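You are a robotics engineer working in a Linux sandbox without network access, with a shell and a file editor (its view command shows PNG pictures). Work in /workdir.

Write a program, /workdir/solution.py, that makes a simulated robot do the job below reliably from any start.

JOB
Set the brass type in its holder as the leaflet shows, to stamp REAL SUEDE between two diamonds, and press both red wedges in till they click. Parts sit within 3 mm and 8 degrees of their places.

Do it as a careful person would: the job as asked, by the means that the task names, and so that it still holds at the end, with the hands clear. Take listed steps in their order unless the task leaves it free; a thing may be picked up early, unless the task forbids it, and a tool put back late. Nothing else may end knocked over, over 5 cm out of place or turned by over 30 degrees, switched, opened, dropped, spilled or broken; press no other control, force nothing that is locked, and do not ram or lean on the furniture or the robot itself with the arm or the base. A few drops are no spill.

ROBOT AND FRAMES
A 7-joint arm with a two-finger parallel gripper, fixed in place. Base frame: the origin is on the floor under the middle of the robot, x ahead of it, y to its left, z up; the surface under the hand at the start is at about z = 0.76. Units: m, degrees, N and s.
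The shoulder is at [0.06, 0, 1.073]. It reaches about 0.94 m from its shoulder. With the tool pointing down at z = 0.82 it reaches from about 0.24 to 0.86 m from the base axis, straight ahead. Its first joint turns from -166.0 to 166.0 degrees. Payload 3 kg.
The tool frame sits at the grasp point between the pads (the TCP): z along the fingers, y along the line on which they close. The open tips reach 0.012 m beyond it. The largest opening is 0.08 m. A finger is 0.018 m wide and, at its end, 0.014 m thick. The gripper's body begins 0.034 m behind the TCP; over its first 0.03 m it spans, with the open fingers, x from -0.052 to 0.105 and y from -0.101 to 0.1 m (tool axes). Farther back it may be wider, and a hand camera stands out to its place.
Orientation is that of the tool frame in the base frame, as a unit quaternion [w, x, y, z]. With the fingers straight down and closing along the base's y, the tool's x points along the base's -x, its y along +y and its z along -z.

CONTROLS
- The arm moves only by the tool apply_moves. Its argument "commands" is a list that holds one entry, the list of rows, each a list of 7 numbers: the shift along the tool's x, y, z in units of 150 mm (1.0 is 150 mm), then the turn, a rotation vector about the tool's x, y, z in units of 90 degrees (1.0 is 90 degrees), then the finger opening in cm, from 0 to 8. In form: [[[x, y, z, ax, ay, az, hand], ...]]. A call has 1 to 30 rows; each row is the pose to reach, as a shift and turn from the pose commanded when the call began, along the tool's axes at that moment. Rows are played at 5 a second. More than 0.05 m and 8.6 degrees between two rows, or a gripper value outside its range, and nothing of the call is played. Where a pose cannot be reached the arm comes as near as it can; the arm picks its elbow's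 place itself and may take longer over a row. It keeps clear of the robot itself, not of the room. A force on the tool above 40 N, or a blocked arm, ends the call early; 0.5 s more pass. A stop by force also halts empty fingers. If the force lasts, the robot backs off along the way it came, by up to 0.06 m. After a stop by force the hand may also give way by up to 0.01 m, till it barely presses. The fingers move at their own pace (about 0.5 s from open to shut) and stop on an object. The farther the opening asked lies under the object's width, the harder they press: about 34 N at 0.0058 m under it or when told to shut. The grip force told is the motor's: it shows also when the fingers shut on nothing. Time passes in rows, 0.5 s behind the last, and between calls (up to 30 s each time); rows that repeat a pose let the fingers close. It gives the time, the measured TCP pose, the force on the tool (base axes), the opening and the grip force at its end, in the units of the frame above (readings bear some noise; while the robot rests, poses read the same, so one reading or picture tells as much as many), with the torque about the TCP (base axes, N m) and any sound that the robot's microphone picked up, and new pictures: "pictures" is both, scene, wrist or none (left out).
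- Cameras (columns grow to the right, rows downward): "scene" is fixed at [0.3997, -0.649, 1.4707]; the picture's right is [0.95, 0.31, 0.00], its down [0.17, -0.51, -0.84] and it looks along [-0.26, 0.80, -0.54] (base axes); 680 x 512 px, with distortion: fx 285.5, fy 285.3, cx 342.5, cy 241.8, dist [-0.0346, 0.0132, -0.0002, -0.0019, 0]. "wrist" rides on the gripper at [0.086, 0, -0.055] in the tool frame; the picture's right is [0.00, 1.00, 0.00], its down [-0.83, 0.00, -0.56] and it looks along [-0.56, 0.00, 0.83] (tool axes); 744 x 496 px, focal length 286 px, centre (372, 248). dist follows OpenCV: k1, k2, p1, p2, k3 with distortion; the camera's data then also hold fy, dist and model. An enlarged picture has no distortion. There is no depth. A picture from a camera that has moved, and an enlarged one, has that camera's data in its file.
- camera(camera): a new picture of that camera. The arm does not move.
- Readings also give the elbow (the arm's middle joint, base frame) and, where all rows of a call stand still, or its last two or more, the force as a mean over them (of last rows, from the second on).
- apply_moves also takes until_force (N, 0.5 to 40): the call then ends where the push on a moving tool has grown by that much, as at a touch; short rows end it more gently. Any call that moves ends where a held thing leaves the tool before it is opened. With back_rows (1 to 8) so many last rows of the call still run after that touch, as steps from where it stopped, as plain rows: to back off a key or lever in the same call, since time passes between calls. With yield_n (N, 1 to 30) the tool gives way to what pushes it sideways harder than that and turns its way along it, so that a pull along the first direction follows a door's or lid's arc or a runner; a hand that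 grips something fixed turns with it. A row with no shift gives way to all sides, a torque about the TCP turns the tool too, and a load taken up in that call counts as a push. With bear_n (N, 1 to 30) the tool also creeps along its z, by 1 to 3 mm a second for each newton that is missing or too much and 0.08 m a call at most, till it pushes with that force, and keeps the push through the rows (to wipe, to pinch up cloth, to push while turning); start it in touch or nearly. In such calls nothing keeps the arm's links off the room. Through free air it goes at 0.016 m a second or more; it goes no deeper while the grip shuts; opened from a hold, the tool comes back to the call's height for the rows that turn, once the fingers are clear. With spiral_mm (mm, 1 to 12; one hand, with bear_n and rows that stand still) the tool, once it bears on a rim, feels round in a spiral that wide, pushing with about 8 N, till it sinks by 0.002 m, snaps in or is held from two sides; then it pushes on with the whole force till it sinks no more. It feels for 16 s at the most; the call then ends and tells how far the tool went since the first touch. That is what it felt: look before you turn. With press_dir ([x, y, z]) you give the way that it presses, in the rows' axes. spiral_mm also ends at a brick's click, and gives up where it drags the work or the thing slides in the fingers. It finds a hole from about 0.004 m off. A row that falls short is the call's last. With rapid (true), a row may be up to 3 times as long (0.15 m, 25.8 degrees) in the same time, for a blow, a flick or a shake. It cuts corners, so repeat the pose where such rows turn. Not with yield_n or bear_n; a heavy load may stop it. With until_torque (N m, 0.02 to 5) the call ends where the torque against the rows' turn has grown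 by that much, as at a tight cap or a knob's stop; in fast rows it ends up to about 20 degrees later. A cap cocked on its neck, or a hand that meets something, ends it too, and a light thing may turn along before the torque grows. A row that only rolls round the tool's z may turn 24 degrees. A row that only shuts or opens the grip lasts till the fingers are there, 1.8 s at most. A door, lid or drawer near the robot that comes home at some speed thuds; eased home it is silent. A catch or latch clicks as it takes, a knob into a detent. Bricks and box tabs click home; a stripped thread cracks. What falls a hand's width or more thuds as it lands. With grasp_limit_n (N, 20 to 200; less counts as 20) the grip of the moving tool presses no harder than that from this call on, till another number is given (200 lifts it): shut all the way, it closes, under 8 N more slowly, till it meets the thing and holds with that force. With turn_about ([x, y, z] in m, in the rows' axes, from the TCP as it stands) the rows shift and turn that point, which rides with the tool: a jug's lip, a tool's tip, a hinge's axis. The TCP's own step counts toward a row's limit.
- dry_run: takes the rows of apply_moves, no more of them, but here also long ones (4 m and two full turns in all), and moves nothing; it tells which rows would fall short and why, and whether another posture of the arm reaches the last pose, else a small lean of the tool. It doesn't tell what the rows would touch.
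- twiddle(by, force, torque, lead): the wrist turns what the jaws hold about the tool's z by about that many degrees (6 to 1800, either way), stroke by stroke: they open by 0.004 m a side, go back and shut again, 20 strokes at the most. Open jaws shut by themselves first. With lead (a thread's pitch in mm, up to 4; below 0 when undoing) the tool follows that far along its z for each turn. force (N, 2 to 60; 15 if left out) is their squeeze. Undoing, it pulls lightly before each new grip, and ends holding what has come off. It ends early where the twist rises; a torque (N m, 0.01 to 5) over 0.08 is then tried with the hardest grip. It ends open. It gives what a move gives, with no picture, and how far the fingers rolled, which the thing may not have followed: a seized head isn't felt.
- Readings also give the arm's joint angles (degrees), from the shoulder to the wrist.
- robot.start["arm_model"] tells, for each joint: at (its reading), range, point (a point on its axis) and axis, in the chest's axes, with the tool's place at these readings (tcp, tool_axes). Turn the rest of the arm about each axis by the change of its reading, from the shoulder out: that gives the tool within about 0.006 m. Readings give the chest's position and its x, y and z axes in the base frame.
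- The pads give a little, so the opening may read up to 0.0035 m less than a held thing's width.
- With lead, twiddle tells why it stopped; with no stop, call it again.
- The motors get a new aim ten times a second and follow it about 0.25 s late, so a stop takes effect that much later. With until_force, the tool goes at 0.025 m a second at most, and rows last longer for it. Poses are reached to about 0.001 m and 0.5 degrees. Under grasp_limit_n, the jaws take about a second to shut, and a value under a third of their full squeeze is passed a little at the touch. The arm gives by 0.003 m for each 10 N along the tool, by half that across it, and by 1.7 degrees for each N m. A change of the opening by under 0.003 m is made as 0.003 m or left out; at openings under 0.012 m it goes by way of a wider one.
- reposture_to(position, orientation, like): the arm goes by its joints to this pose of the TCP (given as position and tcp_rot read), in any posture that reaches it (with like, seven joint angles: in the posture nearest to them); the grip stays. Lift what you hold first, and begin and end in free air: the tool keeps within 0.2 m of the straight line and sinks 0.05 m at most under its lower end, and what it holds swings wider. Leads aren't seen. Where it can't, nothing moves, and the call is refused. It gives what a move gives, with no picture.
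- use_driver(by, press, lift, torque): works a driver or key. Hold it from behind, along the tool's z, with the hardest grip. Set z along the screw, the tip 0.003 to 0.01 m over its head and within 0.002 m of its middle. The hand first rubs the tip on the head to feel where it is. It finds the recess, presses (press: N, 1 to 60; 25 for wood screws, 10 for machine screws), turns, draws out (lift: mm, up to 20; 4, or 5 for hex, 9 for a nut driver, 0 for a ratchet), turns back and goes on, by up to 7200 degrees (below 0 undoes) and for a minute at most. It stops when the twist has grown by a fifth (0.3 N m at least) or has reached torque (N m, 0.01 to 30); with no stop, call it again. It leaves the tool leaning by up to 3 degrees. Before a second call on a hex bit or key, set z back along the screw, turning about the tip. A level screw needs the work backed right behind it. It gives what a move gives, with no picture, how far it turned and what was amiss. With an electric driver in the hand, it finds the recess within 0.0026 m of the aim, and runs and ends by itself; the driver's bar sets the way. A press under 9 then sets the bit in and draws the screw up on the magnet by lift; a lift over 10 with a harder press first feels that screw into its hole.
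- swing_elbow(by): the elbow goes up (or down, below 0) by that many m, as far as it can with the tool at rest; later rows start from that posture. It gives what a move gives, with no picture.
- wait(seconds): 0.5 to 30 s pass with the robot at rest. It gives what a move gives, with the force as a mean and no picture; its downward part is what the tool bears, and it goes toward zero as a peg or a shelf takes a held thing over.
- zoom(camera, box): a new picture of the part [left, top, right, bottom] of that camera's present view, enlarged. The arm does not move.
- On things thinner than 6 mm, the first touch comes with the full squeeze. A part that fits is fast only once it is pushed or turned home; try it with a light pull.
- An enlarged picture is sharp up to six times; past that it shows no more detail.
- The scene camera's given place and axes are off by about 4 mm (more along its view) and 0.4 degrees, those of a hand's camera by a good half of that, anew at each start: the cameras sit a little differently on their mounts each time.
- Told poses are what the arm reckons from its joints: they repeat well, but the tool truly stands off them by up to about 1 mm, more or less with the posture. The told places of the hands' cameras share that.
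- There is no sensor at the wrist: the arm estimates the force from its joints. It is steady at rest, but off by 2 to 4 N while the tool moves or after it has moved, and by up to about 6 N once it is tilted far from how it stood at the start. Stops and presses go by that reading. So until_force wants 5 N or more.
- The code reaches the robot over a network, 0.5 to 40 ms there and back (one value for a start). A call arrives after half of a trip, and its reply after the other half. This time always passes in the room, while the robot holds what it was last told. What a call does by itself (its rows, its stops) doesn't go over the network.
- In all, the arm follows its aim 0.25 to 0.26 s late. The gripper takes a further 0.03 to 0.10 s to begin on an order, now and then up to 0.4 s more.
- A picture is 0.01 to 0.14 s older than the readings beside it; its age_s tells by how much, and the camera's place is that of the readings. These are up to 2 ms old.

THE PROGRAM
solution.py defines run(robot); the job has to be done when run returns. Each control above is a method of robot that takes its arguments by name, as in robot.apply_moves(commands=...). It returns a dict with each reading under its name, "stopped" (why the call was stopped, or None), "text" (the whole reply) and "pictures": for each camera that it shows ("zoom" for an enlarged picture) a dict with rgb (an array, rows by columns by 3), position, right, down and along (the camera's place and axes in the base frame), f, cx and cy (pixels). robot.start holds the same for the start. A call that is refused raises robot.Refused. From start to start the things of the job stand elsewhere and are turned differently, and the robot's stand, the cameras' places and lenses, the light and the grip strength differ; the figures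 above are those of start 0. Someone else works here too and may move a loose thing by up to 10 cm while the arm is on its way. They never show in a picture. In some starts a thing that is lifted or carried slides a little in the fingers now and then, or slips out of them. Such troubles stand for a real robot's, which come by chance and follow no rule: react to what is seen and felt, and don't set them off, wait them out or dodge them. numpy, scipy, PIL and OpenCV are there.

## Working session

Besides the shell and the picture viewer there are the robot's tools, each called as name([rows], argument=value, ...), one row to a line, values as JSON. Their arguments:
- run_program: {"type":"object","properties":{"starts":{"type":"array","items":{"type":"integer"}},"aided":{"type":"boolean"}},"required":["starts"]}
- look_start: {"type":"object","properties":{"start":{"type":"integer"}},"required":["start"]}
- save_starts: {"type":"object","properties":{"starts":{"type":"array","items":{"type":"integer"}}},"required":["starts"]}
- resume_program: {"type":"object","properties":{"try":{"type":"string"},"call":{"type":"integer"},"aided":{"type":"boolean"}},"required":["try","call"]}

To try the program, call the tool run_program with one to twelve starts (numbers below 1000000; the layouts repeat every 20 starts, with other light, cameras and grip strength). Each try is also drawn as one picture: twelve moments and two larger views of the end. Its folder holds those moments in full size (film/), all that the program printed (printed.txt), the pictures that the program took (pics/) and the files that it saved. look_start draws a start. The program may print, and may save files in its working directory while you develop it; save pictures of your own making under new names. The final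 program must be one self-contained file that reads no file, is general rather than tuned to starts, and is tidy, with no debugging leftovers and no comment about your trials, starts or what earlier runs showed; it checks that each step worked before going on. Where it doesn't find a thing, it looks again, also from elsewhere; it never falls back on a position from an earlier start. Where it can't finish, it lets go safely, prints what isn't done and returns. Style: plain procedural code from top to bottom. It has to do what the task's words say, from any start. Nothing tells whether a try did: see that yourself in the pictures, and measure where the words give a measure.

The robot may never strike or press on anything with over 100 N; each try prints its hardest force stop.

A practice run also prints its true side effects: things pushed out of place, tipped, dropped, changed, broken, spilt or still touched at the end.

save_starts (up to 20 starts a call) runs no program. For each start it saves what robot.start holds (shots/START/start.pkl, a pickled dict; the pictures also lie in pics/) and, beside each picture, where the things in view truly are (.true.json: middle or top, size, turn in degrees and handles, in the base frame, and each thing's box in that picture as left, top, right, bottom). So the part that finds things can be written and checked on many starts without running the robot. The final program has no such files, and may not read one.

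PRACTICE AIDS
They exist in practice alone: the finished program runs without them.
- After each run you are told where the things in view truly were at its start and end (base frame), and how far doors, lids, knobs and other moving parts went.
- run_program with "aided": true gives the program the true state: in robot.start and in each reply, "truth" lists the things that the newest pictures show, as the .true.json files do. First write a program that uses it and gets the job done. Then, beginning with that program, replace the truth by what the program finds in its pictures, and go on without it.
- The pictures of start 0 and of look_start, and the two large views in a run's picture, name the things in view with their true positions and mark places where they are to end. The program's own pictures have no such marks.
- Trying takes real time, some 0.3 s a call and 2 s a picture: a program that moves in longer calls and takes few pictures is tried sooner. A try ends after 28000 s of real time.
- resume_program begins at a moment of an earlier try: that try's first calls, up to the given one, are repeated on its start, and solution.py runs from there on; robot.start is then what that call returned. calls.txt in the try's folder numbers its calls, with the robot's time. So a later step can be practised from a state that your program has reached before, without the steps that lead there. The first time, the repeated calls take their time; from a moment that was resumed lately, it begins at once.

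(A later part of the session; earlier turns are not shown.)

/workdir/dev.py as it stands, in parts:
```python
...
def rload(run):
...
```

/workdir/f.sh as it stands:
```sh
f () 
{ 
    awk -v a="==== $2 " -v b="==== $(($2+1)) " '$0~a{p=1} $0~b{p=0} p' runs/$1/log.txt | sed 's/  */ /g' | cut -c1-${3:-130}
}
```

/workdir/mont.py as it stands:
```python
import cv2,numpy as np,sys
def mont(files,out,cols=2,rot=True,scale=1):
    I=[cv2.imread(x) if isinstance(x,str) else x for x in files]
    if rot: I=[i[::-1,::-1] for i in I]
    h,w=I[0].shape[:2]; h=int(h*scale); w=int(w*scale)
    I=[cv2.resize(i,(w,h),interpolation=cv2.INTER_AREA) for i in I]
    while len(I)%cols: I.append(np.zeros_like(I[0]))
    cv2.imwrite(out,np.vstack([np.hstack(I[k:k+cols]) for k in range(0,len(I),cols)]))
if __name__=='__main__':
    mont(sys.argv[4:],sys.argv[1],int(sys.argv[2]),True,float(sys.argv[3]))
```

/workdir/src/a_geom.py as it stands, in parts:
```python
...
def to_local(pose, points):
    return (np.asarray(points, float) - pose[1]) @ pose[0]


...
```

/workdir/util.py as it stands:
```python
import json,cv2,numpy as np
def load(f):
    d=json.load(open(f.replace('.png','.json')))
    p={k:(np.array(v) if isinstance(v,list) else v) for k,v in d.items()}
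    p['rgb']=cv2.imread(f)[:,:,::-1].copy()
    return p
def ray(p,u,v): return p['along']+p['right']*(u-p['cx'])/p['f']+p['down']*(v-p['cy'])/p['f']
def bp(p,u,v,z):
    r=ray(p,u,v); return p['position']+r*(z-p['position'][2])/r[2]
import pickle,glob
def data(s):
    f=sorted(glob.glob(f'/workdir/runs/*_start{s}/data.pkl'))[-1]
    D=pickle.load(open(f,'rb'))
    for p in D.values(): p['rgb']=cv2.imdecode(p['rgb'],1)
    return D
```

```bash
cd /workdir; python3 odd.py 023 | grep -v "insert -> False" | cut -c1-170 | head -150
```

```text
## 023_start55 1531.4  end 10
   survey 17
   [0 wedge]  54.1 inspect -> v31 None 
   [0 wedge]  66.3 survey -> v49 n=18 L[-154.7 30.1 11. ] y0 1.86; E[-246.6 -24.2 11. ] y122 1.82; diamond[-190.6 12.9 11. ] y-9 1.82; U[-197.6 -36.1 11. ] y0 1.85; A[-29
   [1 diamond]  114.8 FORCED piece [-244. -17.]
   [1 diamond]  137.6 survey -> v70 n=17 type[-196.9 -14.5 8.1] up[-1. -0.2 0. ] 1.33; L[-154.9 29.6 11. ] y-0 1.85; E[-247. -24.3 11. ] y121 1.82; diamond[-190.8 12.6 11
   [2 R]  202.1 FORCED corner [-25. -42.]
   [2 R]  223.5 survey -> v95 n=16 type[-197.3 -14.6 8.1] up[-1. -0.2 0. ] 1.40; L[-155.4 29.6 11. ] y0 1.85; E[-247.3 -24.4 11. ] y122 1.86; U[-198.2 -36.3 11. ] y0 1.86
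   [2 R]  240.1 note_reading -> stopped in row 16: TOUCH | None | F[-1.7, -0.5, 2.3] w0.0 [-26.9 -44.8 35.3] 
   [2 R]  244.1 drag -> [-26.6 -45.6 33. ] y30 p0 pull [-13.48 -29.02 0. ] 
   [2 R]  255.4 survey -> v111 n=16 type[-197.1 -14.5 8.1] up[-1. -0.2 0. ] 1.41; L[-155.1 29.7 11. ] y0 1.86; E[-247.1 -24.2 11. ] y121 1.86; U[-197.9 -36.2 11. ] y0 1.8
   [3 E]  325.0 FORCED channel [-42. 1.]
   [3 E]  347.0 survey -> v139 n=15 type[-197.1 -13.9 8.1] up[-1. -0.2 0. ] 1.39; E[-247.2 -23.6 11. ] y122 1.83; L[-155. 30.3 11. ] y0 1.85; A[-291.6 -21. 11. ] y4 1.83;
   [3 E]  353.9 inspect -> v138 None (3s)
   [3 E]  369.9 survey -> v153 n=14 type[-196.5 -14.1 8.1] up[-1. -0.2 0. ] 1.40; E[-246.5 -23.9 11. ] y121 1.88; L[-154.4 30.1 11. ] y0 1.86; U[-197.4 -35.9 11. ] y0 1.8
   [3 E]  375.7 inspect -> v152 None 
   [3 E]  391.0 survey -> v168 n=15 type[-196.8 -14.2 8.1] up[-1. -0.2 0. ] 1.38; L[-154.7 30. 11. ] y0 1.86; E[-246.9 -24. 11. ] y122 1.82; U[-197.7 -36. 11. ] y0 1.86; 
   [3 E]  396.9 inspect -> v167 None 
   [3 E]  410.9 survey -> v183 n=15 type[-196.7 -14. 8.1] up[-1. -0.2 0. ] 1.39; L[-154.6 30.2 11. ] y0 1.86; E[-246.7 -23.8 11. ] y122 1.83; U[-197.6 -35.8 11. ] y0 1.86
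   [3 E]  416.8 inspect -> v182 None 
   [3 E]  430.6 survey -> v199 n=15 type[-197.1 -14.2 8.1] up[-1. -0.2 0. ] 1.39; L[-155. 30. 11.] y-0 1.86; E[-247.1 -24. 11. ] y122 1.84; A[-291.7 -20.8 11. ] y4 1.83; 
   [3 E]  436.5 inspect -> v198 None (3s)
   [3 E]  451.2 survey -> v214 n=15 type[-197. -14. 8.1] up[-1. -0.2 0. ] 1.40; L[-154.9 30.2 11. ] y0 1.86; E[-247. -23.8 11. ] y121 1.88; U[-197.8 -35.8 11. ] y0 1.86; 
   [3 E]  457.3 inspect -> v213 None (3s)
   [3 E]  472.1 survey -> v229 n=15 type[-197.2 -14.5 8.1] up[-1. -0.2 0. ] 1.39; L[-155.1 29.7 11. ] y0 1.86; E[-247.2 -24.3 11. ] y121 1.87; U[-198. -36.3 11. ] y0 1.87
   [3 E]  478.2 inspect -> v228 None (3s)
   [3 E]  495.1 survey -> v243 n=14 type[-196.9 -14.2 8.1] up[-1. -0.2 0. ] 1.40; L[-154.8 30. 11. ] y0 1.86; E[-247. -24. 11.] y121 1.86; U[-197.8 -36. 11. ] y0 1.86; A[
   [3 E]  501.0 inspect -> v242 None (3s)
   [3 E]  517.2 survey -> v258 n=15 type[-197. -14.2 8.1] up[-1. -0.2 0. ] 1.41; L[-154.9 30. 11. ] y0 1.86; E[-247.1 -24. 11. ] y122 1.83; U[-197.9 -36. 11. ] y0 1.86; A
   [4 A]  585.6 FORCED wall [35. 32.]
   [4 A]  612.6 survey -> v281 n=13 spacer[ 275.8 -158.9 -2.9] up[-0.5 -0.9 0. ] 1.47; wedge[284.5 -34.8 10.3] y-180 1.40; P[155.5 -35. 11. ] y0 1.85; D[ 142.6 -100. 11. 
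   [4 A]  673.0 straighten_arm -> MOVED [63, -14, 2, 115, 0, 79, 0] sw 3 p0 
   [5 L]  840.1 FORCED holder [-26. 7.]
   [5 L]  859.6 survey -> v333 n=13 E[-247.1 -23.3 11. ] y122 1.83; U[-198. -35.4 11. ] y0 1.85; diamond[-207.8 -92.5 11. ] y135 1.85; B[-155.1 -101.2 11. ] y0 1.87; D[ 1
   [6 spacer]  993.1 FORCED spare [250. -39.]
   [6 spacer] 1009.0 survey -> v368 n=11 spacer[259.5 -39.1 8. ] up[ 1. -0. -0.] 1.38; P[155.5 -35.3 11. ] y0 1.85; D[ 142.4 -100.1 11. ] y-87 1.87; S[198.3 -35.2 11. ] y
   [7 S] 1106.4 FORCED channel [-77. 0.]
   [7 S] 1127.4 survey -> v393 n=9 E[-246.8 -23.4 11. ] y122 1.82; U[-197.6 -35.5 11. ] y0 1.85; diamond[-207.4 -92.7 11. ] y135 1.85; B[-154.6 -101.4 11. ] y0 1.86; D[ 1
   [8 U] 1161.5 FORCED piece [140. -94.]
   [8 U] 1184.1 survey -> v412 n=10 P[155.5 -34.9 11. ] y-0 1.84; D[142.4 -99.9 11. ] y-87 1.88; spacer[137.8 -91.6 6. ] up[-0.4 0.9 0. ] 0.70; F[241.4 -34.9 11. ] y-0 1.
   [9 E] 1277.5 FORCED corner [-21. -41.]
   [9 E] 1293.9 survey -> v437 n=8 E[-246.9 -24. 11. ] y122 1.84; diamond[-207.5 -93.2 11. ] y135 1.85; B[-154.8 -101.9 11. ] y0 1.86; D[ 142.3 -100.2 11. ] y-87 1.85; E[
   [10 D] 1359.3 FORCED channel [-43. 1.]
   [10 D] 1381.8 survey -> v457 n=7 diamond[-207.3 -94.8 11. ] y135 1.85; B[-154.6 -103.1 11. ] y0 1.87; type[-51.1 -0.4 22. ] up[ 0.4 -0.9 -0. ] 1.10; E[-19.1 -39.2 11. 
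   [10 D] 1387.4 note_new_pieces -> type[-37.8 2.2 19.9] up[-0.3 1. 0. ] 0.68 (4s)
   [10 D] 1427.8 check_grip -> v464 False 0.08 [ 4.76 0. 16. ] pitch 122.1 
    ..s .s.m.s .s..t..s .s.........m.s .s.m.t..m.t..m.t.s .m.s.m.t.s .m.t.s.m.t.s .s.s .s.m.t.s .srr.rrm.s .s....m................
## 023_start56 1654.6  end 14
   [0 wedge]  58.6 inspect -> v36 None 
   [0 wedge]  68.7 survey -> v55 n=18 wedge[-117.6 -96.1 10.2] y74 1.40; L[-155.2 30.2 11. ] y0 1.74; diamond[-198.1 30.1 11. ] y-0 1.70; B[-155. -101.6 11. ] y0 1.76; E[
   [1 diamond]  121.3 FORCED channel [-23. -0.]
   [1 diamond]  142.9 survey -> v81 n=17 L[-155.1 30. 11. ] y-0 1.74; B[-154.8 -101.4 11. ] y0 1.75; diamond[-197.9 30.1 11. ] y180 1.71; E[-214.8 -84.5 11. ] y-61 1.74; 
   [2 R]  227.9 FORCED wall [ 61. -33.]
   [2 R]  247.5 survey -> v113 n=16 wedge[272.1 -19.4 8. ] up[ 0.9 0.3 -0. ] 1.41; spacer[263.4 66.6 9.5] y117 1.38; P[155.6 -36.1 11. ] y-0 1.66; E[198.6 29.6 11. ] y0 1
   [3 E]  355.4 FORCED holder [ 3. -13.]
   [3 E]  374.4 survey -> v152 n=15 wedge[272.2 -18.7 8. ] up[ 0.9 0.3 -0. ] 1.40; spacer[263.7 67. 9.5] y117 1.36; P[155.8 -35.6 11. ] y-0 1.67; S[198.7 -35.6 11. ] y-0 
   [4 A]  411.3 FORCED spare [-150. -108.]
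   [4 A]  429.3 survey -> v176 n=14 type[-160.9 -134.8 6.1] up[ 0.3 -1. 0. ] 1.49; L[-155. 30.4 11. ] y-0 1.74; B[-155. -101.4 11. ] y0 1.74; U[-197.9 -35.5 11. ] y0 1.73
   [5 L]  514.4 straighten_arm -> MOVED [46, -28, 1, 128, 1, 80, -1] sw 3 p-0 
   [5 L]  546.8 FORCED channel [-24. -2.]
   [5 L]  564.6 survey -> v210 n=13 B[-155.2 -101.7 11. ] y0 1.71; U[-197.6 -35.8 11. ] y0 1.72; E[-214.8 -84.8 11. ] y-61 1.71; E[-240.7 -35.9 11. ] y-0 1.70; type[-23.5
   [5 L]  615.6 survey -> v230 n=13 wedge[272.5 -18.8 8. ] up[ 0.9 0.3 -0. ] 1.41; spacer[263.6 67.2 9.5] y117 1.35; P[155.9 -35.6 11. ] y0 1.71; S[198.8 -35.5 11. ] y0 1
   [5 L]  670.1 straighten_arm -> MOVED [47, -28, 1, 128, 1, 80, 0] sw 3 p-0 
   [6 spacer]  733.4 FORCED piece [ -68. -110.]
   [6 spacer]  753.1 survey -> v263 n=12 spacer[-104.2 -59.7 9.6] y124 1.28; B[-154.7 -101.5 11. ] y0 1.77; U[-197.7 -35.5 11. ] y0 1.72; E[-214.7 -84.3 11. ] y-61 1.73; 
   [7 S]  791.3 FORCED corner [-25. -49.]
   [7 S]  813.5 survey -> v284 n=11 B[-154.9 -101.4 11. ] y0 1.75; E[-240.8 -35.5 11. ] y1 1.73; E[-214.9 -84.4 11. ] y-61 1.71; U[-197.8 -35.6 11. ] y0 1.71; S[-25.3 -49
   [7 S]  827.9 note_reading -> stopped in row 12: TOUCH | None | F[1.2, -0.7, -0.5] w0.0 [-26.9 -47.8 35.5] 
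   [7 S]  829.6 note_reading -> stopped in row 6: TOUCH | None | F[-0.8, -1.4, -0.6] w0.0 [-35.4 -55.7 38.3] 
   [7 S]  830.8 drag -> [-26.2 -48.7 32.8] y-30 p0 pull [-22.63 -22.63 0. ] 
   [7 S]  841.2 survey -> v299 n=11 B[-155.4 -101.6 11. ] y0 1.75; E[-215.2 -84.5 11. ] y-61 1.75; U[-198.2 -35.7 11. ] y0 1.72; E[-241.2 -35.6 11. ] y0 1.70; S[-25.6 -49
   [7 S]  855.9 note_reading -> stopped in row 14: TOUCH | None | F[-1.4, -2.3, 2.4] w0.0 [-26.4 -48.4 35.5] 
   [7 S]  859.9 drag -> [-26.4 -49. 32.9] y-30 p0 pull [-22.63 -22.63 0. ] 
   [7 S]  873.0 survey -> v314 n=11 B[-155.1 -101.6 11. ] y0 1.77; E[-215. -84.4 11. ] y-61 1.73; U[-198. -35.6 11. ] y0 1.72; E[-241. -35.6 11. ] y0 1.70; type[-44.3 -58
   [8 U]  930.1 straighten_arm -> MOVED [47, -28, 1, 128, 1, 80, -1] sw 3 p0 
   [8 U]  944.1 FORCED channel [-33. -2.]
   [8 U]  964.4 survey -> v338 n=10 B[-155.2 -101.7 11. ] y0 1.75; E[-215.1 -84.7 11. ] y-61 1.74; E[-241.1 -35.7 11. ] y0 1.71; type[-25.8 -0.8 22.1] up[-0. 1. -0.] 1.02
   [9 E] 1125.6 FORCED wall [-56. -25.]
   [9 E] 1143.5 survey -> v377 n=9 B[-155. -101.5 11. ] y0 1.75; E[-215. -84.3 11. ] y-61 1.74; E[-55.4 -25.9 35. ] y-0 1.61; diamond[ -61.1 -115. 11. ] y135 1.68; wedge[
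   [10 D] 1178.0 FORCED holder [32. 0.]
   [10 D] 1196.4 survey -> v395 n=8 wedge[272.2 -19.5 8. ] up[ 0.9 0.3 -0. ] 1.41; P[155.8 -36.4 11. ] y-0 1.64; F[241.6 -36.5 11. ] y-0 1.70; O[ 284.4 -102.5 11. ] y0 1.
   [11 E] 1289.0 FORCED spare [284. -95.]
   [11 E] 1310.8 survey -> v422 n=7 wedge[271.9 -19.3 8. ] up[ 0.9 0.3 -0. ] 1.40; type[260.4 -80.6 8.1] up[-0.3 1. -0. ] 1.34; P[155.4 -36.2 11. ] y-0 1.69; F[241.2 -36.
   [12 diamond] 1402.0 FORCED channel [-73. -0.]
   [12 diamond] 1420.9 survey -> v447 n=5 B[-155.5 -101.2 11. ] y-0 1.75; wedge[271.9 -19.2 8. ] up[ 0.9 0.3 -0. ] 1.41; P[155.4 -36.1 11. ] y0 1.71; F[241.2 -36.3 11. ] 
   [12 diamond] 1426.8 survey -> v455 n=5 wedge[271.8 -19.4 8. ] up[ 0.9 0.3 -0. ] 1.40; P[155.4 -36.1 11. ] y-0 1.67; F[241.2 -36.4 11. ] y0 1.70; O[ 284. -102.3 11. ] y
   [12 diamond] 1450.4 survey -> v470 n=6 B[-155. -101.2 11. ] y-0 1.76; diamond[-75. -8.2 35. ] y178 1.48; F[241.3 -36. 11. ] y-0 1.67; P[155.2 -36. 11. ] y-0 1.75; wedg
   [13 wedge] 1485.0 straighten_arm -> MOVED [46, -28, 1, 128, 1, 80, 0] sw 4 p0 
   [13 wedge] 1542.9 FORCED piece [ 289. -105.]
   [13 wedge] 1559.6 survey -> v500 n=5 wedge[ 332.5 -100.8 1.3] up[-0. -0. -1.] 1.35; P[155.3 -36. 11. ] y-0 1.67; F[241.1 -36.6 11. ] y-0 1.71; O[ 283.6 -102.8 11. ] y1
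   [13 wedge] 1650.6 survey -> v520 n=4 B[-156.1 -100.3 11. ] y-0 1.74; P[155.8 -36.2 11. ] y-0 1.72; F[241.1 -37. 11. ] y-0 1.71; O[ 283.6 -103. 11. ] y-0 1.75 
   [13 wedge] 1650.6 restore P[155.6 -36.4 11.2] y-0 1.66
   [13 wedge] 1650.6 restore F[241.3 -36.9 11.2] y0 1.72
   [13 wedge] 1650.6 restore O[ 283.8 -103.1 11.2] y-0 1.72
   [13 wedge] 1650.6 restore B[-155.5 -99.5 11.2] y-0 1.75
   [13 wedge] 1654.6 check_row -> None [-0.3 -0.1 0.2 0.4 0.6 0.3 0.3 0.7 0.9 1.1 1.5 1.7 2. 0.6] 
    ..s .s.m.m.s .s.t..m.t..s .s.s rr..s.m.t.s .m.s...m.m.t.s .m.s.s .s...t.s .s......t..m.t.s .s.s .s.m.t..s .s.m.t..s .s..s .m.t.s.t.t.s
```

```bash
cd /workdir && cat show.py; . ./f.sh; f 023_start55 10 150 | grep -v "within_reach" | sed -n '1,42p'; f 023_start55 3 900 | grep survey | head -2 | tr ';' '\n' | grep -E "\[ *-?[0-9]{1,2}\.[0-9]* +-?[0-9]\."
```

```text
from dev import *
import sys
ims=[]
for a in sys.argv[2:]:
    r,ks=a.split(':'); V,dist=rload(r)
    for k in map(int,ks.split(',')):
        v=V[k]; n=V[min(k+1,len(V)-1)]; j=jobof(n)
        im=np.clip(v['image'],0,255).astype(np.uint8)[:,:,::-1].copy()
        for p in j['loose']:
            if in_picture(v,project(v,p['pose'][1])): im=draw(v,SHAPES[p['name']][:2],p['pose'],im)
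        if j['held']: im=draw(v,SHAPES[j['held']['name']][:2],compose(tool_in(v),j['held']['grip']),im,col=(255,0,255))
        cv2.putText(im,f'{r[-2:]}:{k}',(10,40),0,1.2,(0,255,255),2); ims.append(im)
c=int(sys.argv[1]); mont(ims,'pics/m.png',c,False,min(1,2/c))
1348.1 set_piece ==== 10 D
1348.1 straighten_arm [41, 30, 24, 118, -20, 36, -56] sw -60 p0
1351.1 inspect -> v446 D[142.7 -99.7 10.8] y-87 1.77 
1359.3 pick -> True set [142.5 -95.7 23.6] y48 p-0 cost 1.1 open 26 w15.4 
1359.3 FORCED channel [-43. 1.]
1359.3 route -> [100. 20. 68.] y88 p-0 > [-25. 20. 68.] y128 p-0 > [-47.4 0.6 68. ] y138 p0 
1368.0 straighten_arm [41, 29, 26, 120, -21, 35, -56] sw -64 p0
1368.0 route -> [-46.8 -13.4 329.5] y138 p0 > [-250.1 -100.8 329.5] y45 p0 
1381.8 survey -> v457 n=7 diamond[-207.3 -94.8 11. ] y135 1.85; B[-154.6 -103.1 11. ] y0 1.87; type[-51.1 -0.4 22. ] up[ 0.4 -0.9 -0. ] 1.10; E[-19.1 
1381.8 straighten_arm [28, -17, 7, 133, 2, 64, -11] sw 12 p0
1381.8 route -> [-51. -0.4 329.5] y-25 p0 > [-51. -0.4 68. ] y-25 p0 
1387.4 note_new_pieces -> type[-37.8 2.2 19.9] up[-0.3 1. 0. ] 0.68 (4s)
1387.4 inspect -> v458 type[-53.5 0.8 20.4] up[ 0.1 1. -0. ] 0.73 (9s)
1400.8 inspect -> v459 type[-33.5 -0.9 43. ] up[-1. -0. 0.] 0.76 (5s)
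1406.7 inspect -> v460 type[-53.9 4.1 20. ] up[ 0.6 0.8 -0. ] 0.72 (3s)
1412.0 inspect -> v462 spacer[-50.9 0.6 20. ] up[ 0.4 -0.9 -0. ] 0.73 (4s)
1425.3 pick -> True move [-55.5 -1.3 36.4] y157 p0 cost 6.8 open 29 w25.5 
1427.8 check_grip -> v464 False 0.08 [ 4.76 0. 16. ] pitch 122.1 
1432.2 let_go [-84.8 -75.8 20.8] y135 p-0 F[0.3, 0.9, 0.5][25, 40, 46, 124, -52, 36, -27] sw -149 p0
1435.5 park -> True spacer[-80.1 -75.8 5.5] up[ 0. -1. 0.] 0.00 
1435.5 straighten_arm [20, 35, 52, 126, -45, 40, -31] sw -141 p0
1435.5 route -> [-84.9 -75.8 84.2] y135 p0 > [-40.5 -0.9 84.2] y135 p47 
1438.0 inspect -> v465 type[-22.3 -0.7 43.8] up[-1. -0. 0.] 1.06 
1438.0 route -> [-40.5 -0.9 85. ] y135 p47 > [-29.3 -0.7 85. ] y135 p47 
1441.9 inspect -> v466 spacer[-16.4 -0.8 34.2] y-180 1.02 (3s)
1441.9 route -> [-16.4 -0.8 85. ] y135 p0 > [-16.4 -0.8 75.2] y135 p0 
1447.5 inspect -> v467 spacer[-0.5 -0.5 33.3] up[-0. -0. -1.] 0.82 (4s)
1447.5 route -> [11.5 -0.5 75.2] y135 p-33 > [11.5 -0.5 71. ] y135 p-33 
1453.3 inspect -> v468 spacer[ 8.7 0.7 32.5] up[ 1. -0. -0.] 0.84 (6s)
1453.3 route -> [11.5 -0.5 71.7] y135 p-33 > [17.2 0.4 71.7] y133 p-33 
1460.2 inspect -> v469 spacer[21.6 -0.8 33.9] y88 0.81 (5s)
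1460.2 route -> [17.2 0.4 74.9] y133 p-33 > [21.6 -0.8 74.9] y133 p0 
1467.7 inspect -> v470 spacer[29.2 -2.1 44.6] up[ 1. 0. -0.] 0.82 (4s)
1467.7 route -> [21.6 -0.8 83.8] y133 p0 > [37.7 -2.1 83.8] y135 p-33 
1473.1 inspect -> v471 type[20.6 -0.4 34.8] up[-0. -0. -1.] 0.70 (4s)
1473.1 route -> [20.6 -0.4 83.8] y129 p0 > [20.6 -0.4 77.3] y129 p0 
1478.9 inspect -> v472 spacer[29. -2.3 45. ] up[ 1. 0. -0.] 0.91 (4s)
1478.9 route -> [20.6 -0.4 84.2] y129 p0 > [37.5 -2.2 84.2] y135 p-33 
1485.2 inspect -> v473 type[20.9 -0.4 35. ] up[-0. -0. -1.] 0.70 (4s)
1485.2 route -> [20.9 -0.4 84.2] y129 p0 > [20.9 -0.4 77.5] y129 p0 
1490.9 inspect -> v474 spacer[29. -2.7 45.2] up[ 1. 0. -0.] 0.93 (4s)
1490.9 route -> [20.9 -0.4 84.4] y129 p0 > [37.5 -2.7 84.4] y135 p-33 
 347.0 survey -> v139 n=15 type[-197.1 -13.9 8.1] up[-1. -0.2 0. ] 1.39
 type[-46.4 -2.2 20. ] up[-0.1 1. -0. ] 0.63
 spacer[ 275.7 -158.9 -2.9] up[-0.5 -0.9 0. ] 1.46
 369.9 survey -> v153 n=14 type[-196.5 -14.1 8.1] up[-1. -0.2 0. ] 1.40
 type[-46.2 -2.5 20. ] up[-0.1 1. -0. ] 0.65
 spacer[ 275.8 -159.1 -2.9] up[-0.5 -0.9 0. ] 1.46
```

```bash
cd /workdir && grep -B3 MOVED runs/023_start5[56]/log.txt | cut -d: -f2- | sed 's/  */ /g; s/runs.023_start..\/log.txt-//' | cut -c1-140; python3 show.py 3 023_start55:140,141,458,459,464,466
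```

```text
 661.8 let_go [-52.3 -85.1 19.6] y135 p-34 F[0.2, 1.1, 1.4][4, 48, 52, 138, -14, 8, -76] sw -219 p-34
 664.8 park -> True type[-60.6 -85.3 11. ] y-90 0.00 
 664.8 straighten_arm [-3, 43, 61, 140, -12, 13, -74] sw -214 p-34
 673.0 straighten_arm -> MOVED [63, -14, 2, 115, 0, 79, 0] sw 3 p0 
--
 507.6 sits_in_place -> v188 True 0.75 [0.04 0.23 0.05] 
 507.6 set_piece ==== 5 L
 507.6 straighten_arm [-64, -45, 112, 133, 62, 47, 49] sw 206 p0
 514.4 straighten_arm -> MOVED [46, -28, 1, 128, 1, 80, -1] sw 3 p-0 
--
 660.3 let_go [ 54.1 -85. 21.4] y-45 p-34 F[-2.0, -2.7, 0.6][120, 42, -59, 149, 11, 19, 99] sw 228 p-34
 663.5 park -> True type[ 60.6 -85.5 10.9] y90 0.00 
 663.5 straighten_arm [130, 39, -70, 151, 9, 25, 98] sw 218 p-34
 670.1 straighten_arm -> MOVED [47, -28, 1, 128, 1, 80, 0] sw 3 p-0 
--
 923.4 sits_in_place -> v322 True 0.77 [-0.35 0.27 0.1 ] 
 923.4 set_piece ==== 8 U
 923.4 straighten_arm [-64, -40, 116, 133, 57, 43, 55] sw 185 p0
 930.1 straighten_arm -> MOVED [47, -28, 1, 128, 1, 80, -1] sw 3 p0 
--
1478.8 check_row -> None [-0.6 -0.3 -0.1 0.1 0.3 0. -0.2 -0.1 -0.1 0.1 -0.2 -0.3 -0.1] 
1478.8 set_piece ==== 13 wedge
1478.8 straighten_arm [140, -37, -94, 140, -52, 50, 38] sw -192 p0
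1485.0 straighten_arm -> MOVED [46, -28, 1, 128, 1, 80, 0] sw 4 p0 
```

View /workdir/pics/m.png

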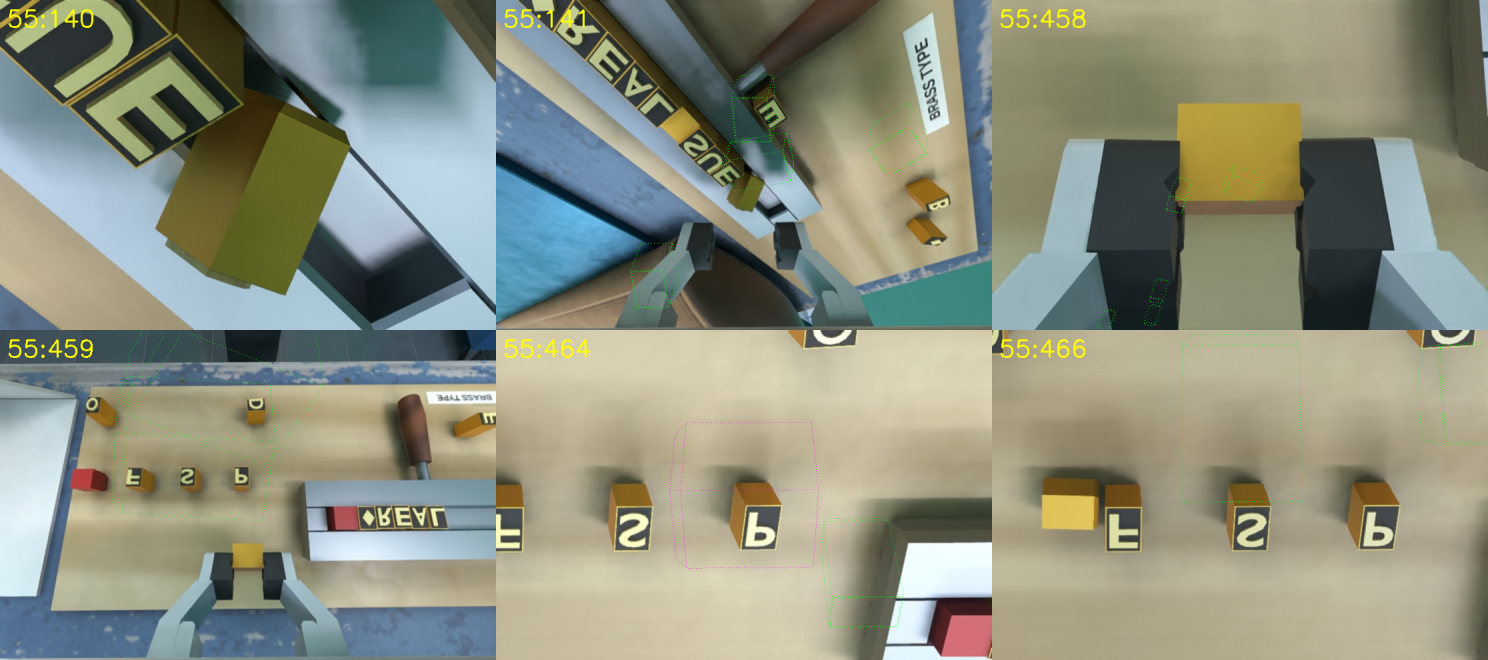

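```bash
cd /workdir && grep -n "def rload" -A14 dev.py; ls runs/023_start55/pics | wc -l;  ls runs/023_start55/pics | sed -n '1,3p;300,303p' 
```

```text
27:def rload(run):
28-    import os
29-    d=sorted(glob.glob(f'/workdir/runs/{run}*'))[-1]
30-    V,dist=pickle.load(open(d+'/views.pkl','rb'))
31-    F=[f for f in sorted(glob.glob(d+'/pics/*.png')) if 'scene' not in f and not os.path.basename(f).startswith('000_')]
32-    assert len(F)==len(V),(len(F),len(V))
33-    class L:
34-        def __len__(s): return len(V)
35-        def __getitem__(s,k):
36-            v=V[k]
37-            if v['image'] is None: v['image']=cv2.GaussianBlur(cv2.imread(F[k])[:,:,::-1].astype(np.float32),(0,0),0.8); v['file']=F[k]
38-            return v
39-    return L(),dist.astype(np.float32)
40-def jobof(v,dist=None):
41-    j=dict(v['state']); j['tool']=tool_in(v); j['distances']=dist; return j
968
000_scene.json
000_scene.png
000_wrist.json
1305_zoom.png
1308_zoom.json
1308_zoom.png
1312_zoom.json
```

```bash
cd /workdir && sed -i "s|F=\[f for f in sorted(glob.glob(d+'/pics/\*.png'))|F=[f for f in sorted(glob.glob(d+'/pics/*.png'),key=lambda f:int(os.path.basename(f).split('_')[0]))|" dev.py && python3 show.py 3 023_start55:137,138,455,458,464,465
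```

```text
(no output)
```

View /workdir/pics/m.png

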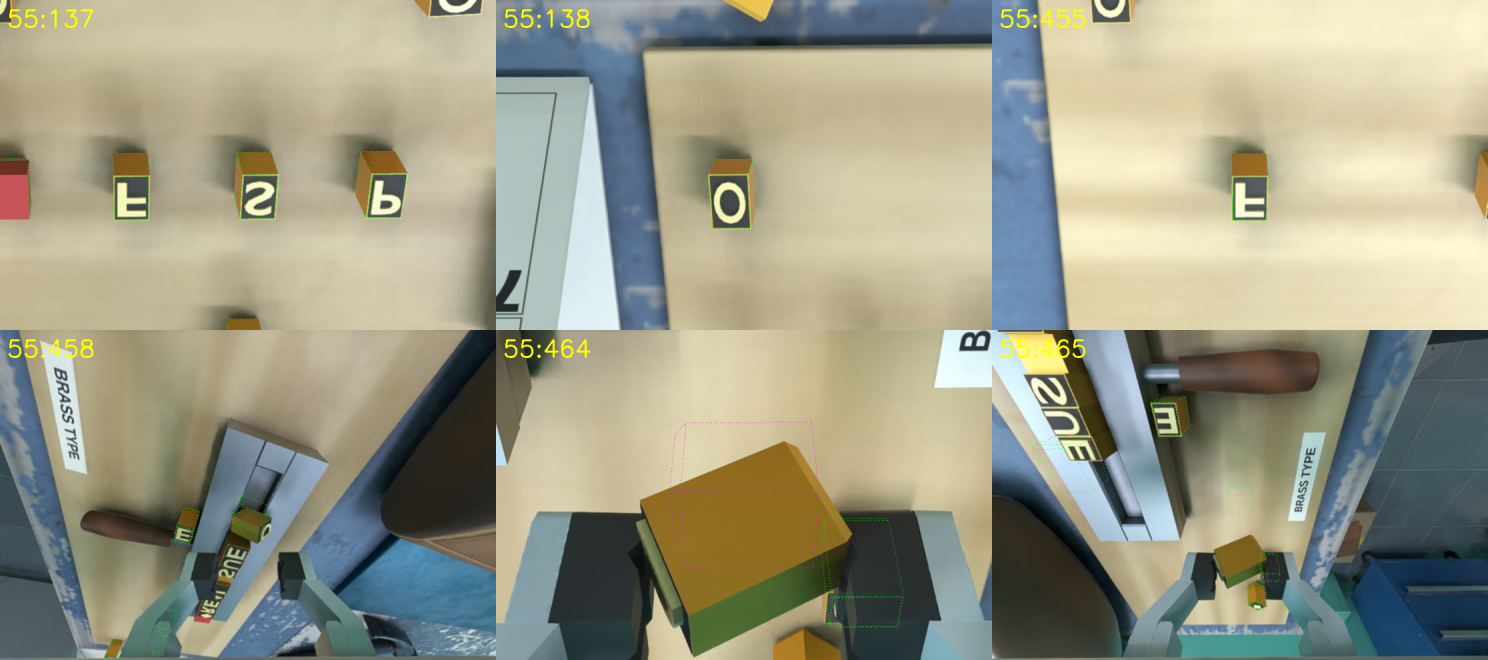

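```bash
cd /workdir && cat > t25.py <<'EOF'
# list views in which a doubtful piece was newly identified
from dev import *
import sys
for r in sys.argv[1:]:
    V,dist=rload(r); VV=pickle.load(open(sorted(glob.glob(f'/workdir/runs/{r}*'))[-1]+'/views.pkl','rb'))[0]
    out=[]
    for k in range(len(VV)-1):
        a,b=VV[k]['state'],VV[k+1]['state']
        for p in b.get('loose',[]):
            if 'score' in p and p['score']<1.2 and not any(p is q for q in a.get('loose',[])):
                out.append('%d:%s%s %.2f h%.0f'%(k,p['name'][:2],to_local(b['holder'],p['pose'][1]).round().astype(int).tolist(),p['score'],VV[k]['pose'][1][2]-769))
    print(r,'; '.join(out))
EOF
python3 t25.py 023_start55 023_start56 018_start50
```

```text
023_start55 131:ty[-46, -2, 20] 0.63 h385; 146:ty[-46, -2, 20] 0.65 h385; 160:ty[-46, -3, 20] 0.62 h385; 175:ty[-46, -2, 20] 0.63 h385; 191:ty[-45, -3, 20] 0.61 h385; 206:ty[-48, -4, 22] 0.61 h385; 221:ty[-46, -1, 20] 0.63 h385; 236:ty[-46, -2, 20] 0.64 h385; 250:sp[-48, -1, 23] 0.60 h384; 258:ty[-47, -5, 23] 0.60 h121; 325:ty[-26, -2, 25] 0.99 h385; 333:ty[-27, -2, 20] 0.56 h123; 368:sp[259, -39, 8] 1.10 h123; 402:sp[138, -92, 6] 0.70 h384; 451:ty[-51, 0, 22] 1.10 h384; 457:ty[-54, 1, 20] 0.73 h123; 459:ty[-38, 2, 20] 0.68 h123; 460:ty[-34, -1, 43] 0.76 h123; 461:ty[-54, 4, 20] 0.72 h123; 462:sp[-51, 1, 20] 0.73 h123; 466:ty[-22, -1, 44] 1.06 h187; 467:sp[-16, -1, 34] 1.02 h187; 468:sp[-1, -1, 33] 0.82 h130; 469:sp[9, 1, 32] 0.84 h70; 470:sp[22, -1, 34] 0.81 h71; 471:sp[29, -2, 45] 0.82 h130; 472:ty[21, 0, 35] 0.70 h82; 473:sp[29, -2, 45] 0.91 h132; 474:ty[21, 0, 35] 0.70 h84; 475:sp[29, -3, 45] 0.93 h133; 476:sp[23, -2, 32] 0.84 h85; 477:ty[46, -5, 43] 0.83 h126; 478:sp[35, -1, 34] 0.81 h84; 479:ty[58, 0, 42] 0.88 h130; 480:sp[61, -1, 33]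 0.82 h82
023_start56 176:ty[-161, -134, 6] 1.20 h119; 201:ty[-24, -1, 22] 1.09 h380; 210:sp[-24, -2, 33] 0.82 h118; 211:ty[-23, -2, 22] 0.87 h124; 212:sp[-24, 5, 24] 0.78 h118; 306:ty[-44, -58, 6] 1.09 h381; 330:ty[-26, -1, 22] 1.02 h380; 338:sp[-30, 4, 22] 0.77 h119; 340:ty[-21, 0, 30] 0.71 h119; 341:sp[-38, -5, 34] 0.66 h69; 342:ty[-28, 3, 20] 0.77 h125; 343:sp[-21, -1, 30] 0.72 h118; 344:ty[-20, -1, 30] 0.84 h166; 350:ty[58, -75, 6] 1.15 h119
018_start50 194:ty[18, -47, 6] 0.90 h383; 200:sp[21, -49, 8] 0.91 h383; 208:ty[14, -47, 8] 0.92 h383
```

```bash
cd /workdir && python3 show.py 4 023_start55:131,139,258,325,333,368,402,451,457,460 023_start56:201,210,306,330,338,340,344,350 018_start50:194,208 && python3 -c "
import cv2; im=cv2.imread('pics/m.png'); print(im.shape)"
```

```text
(1240, 1488, 3)
```

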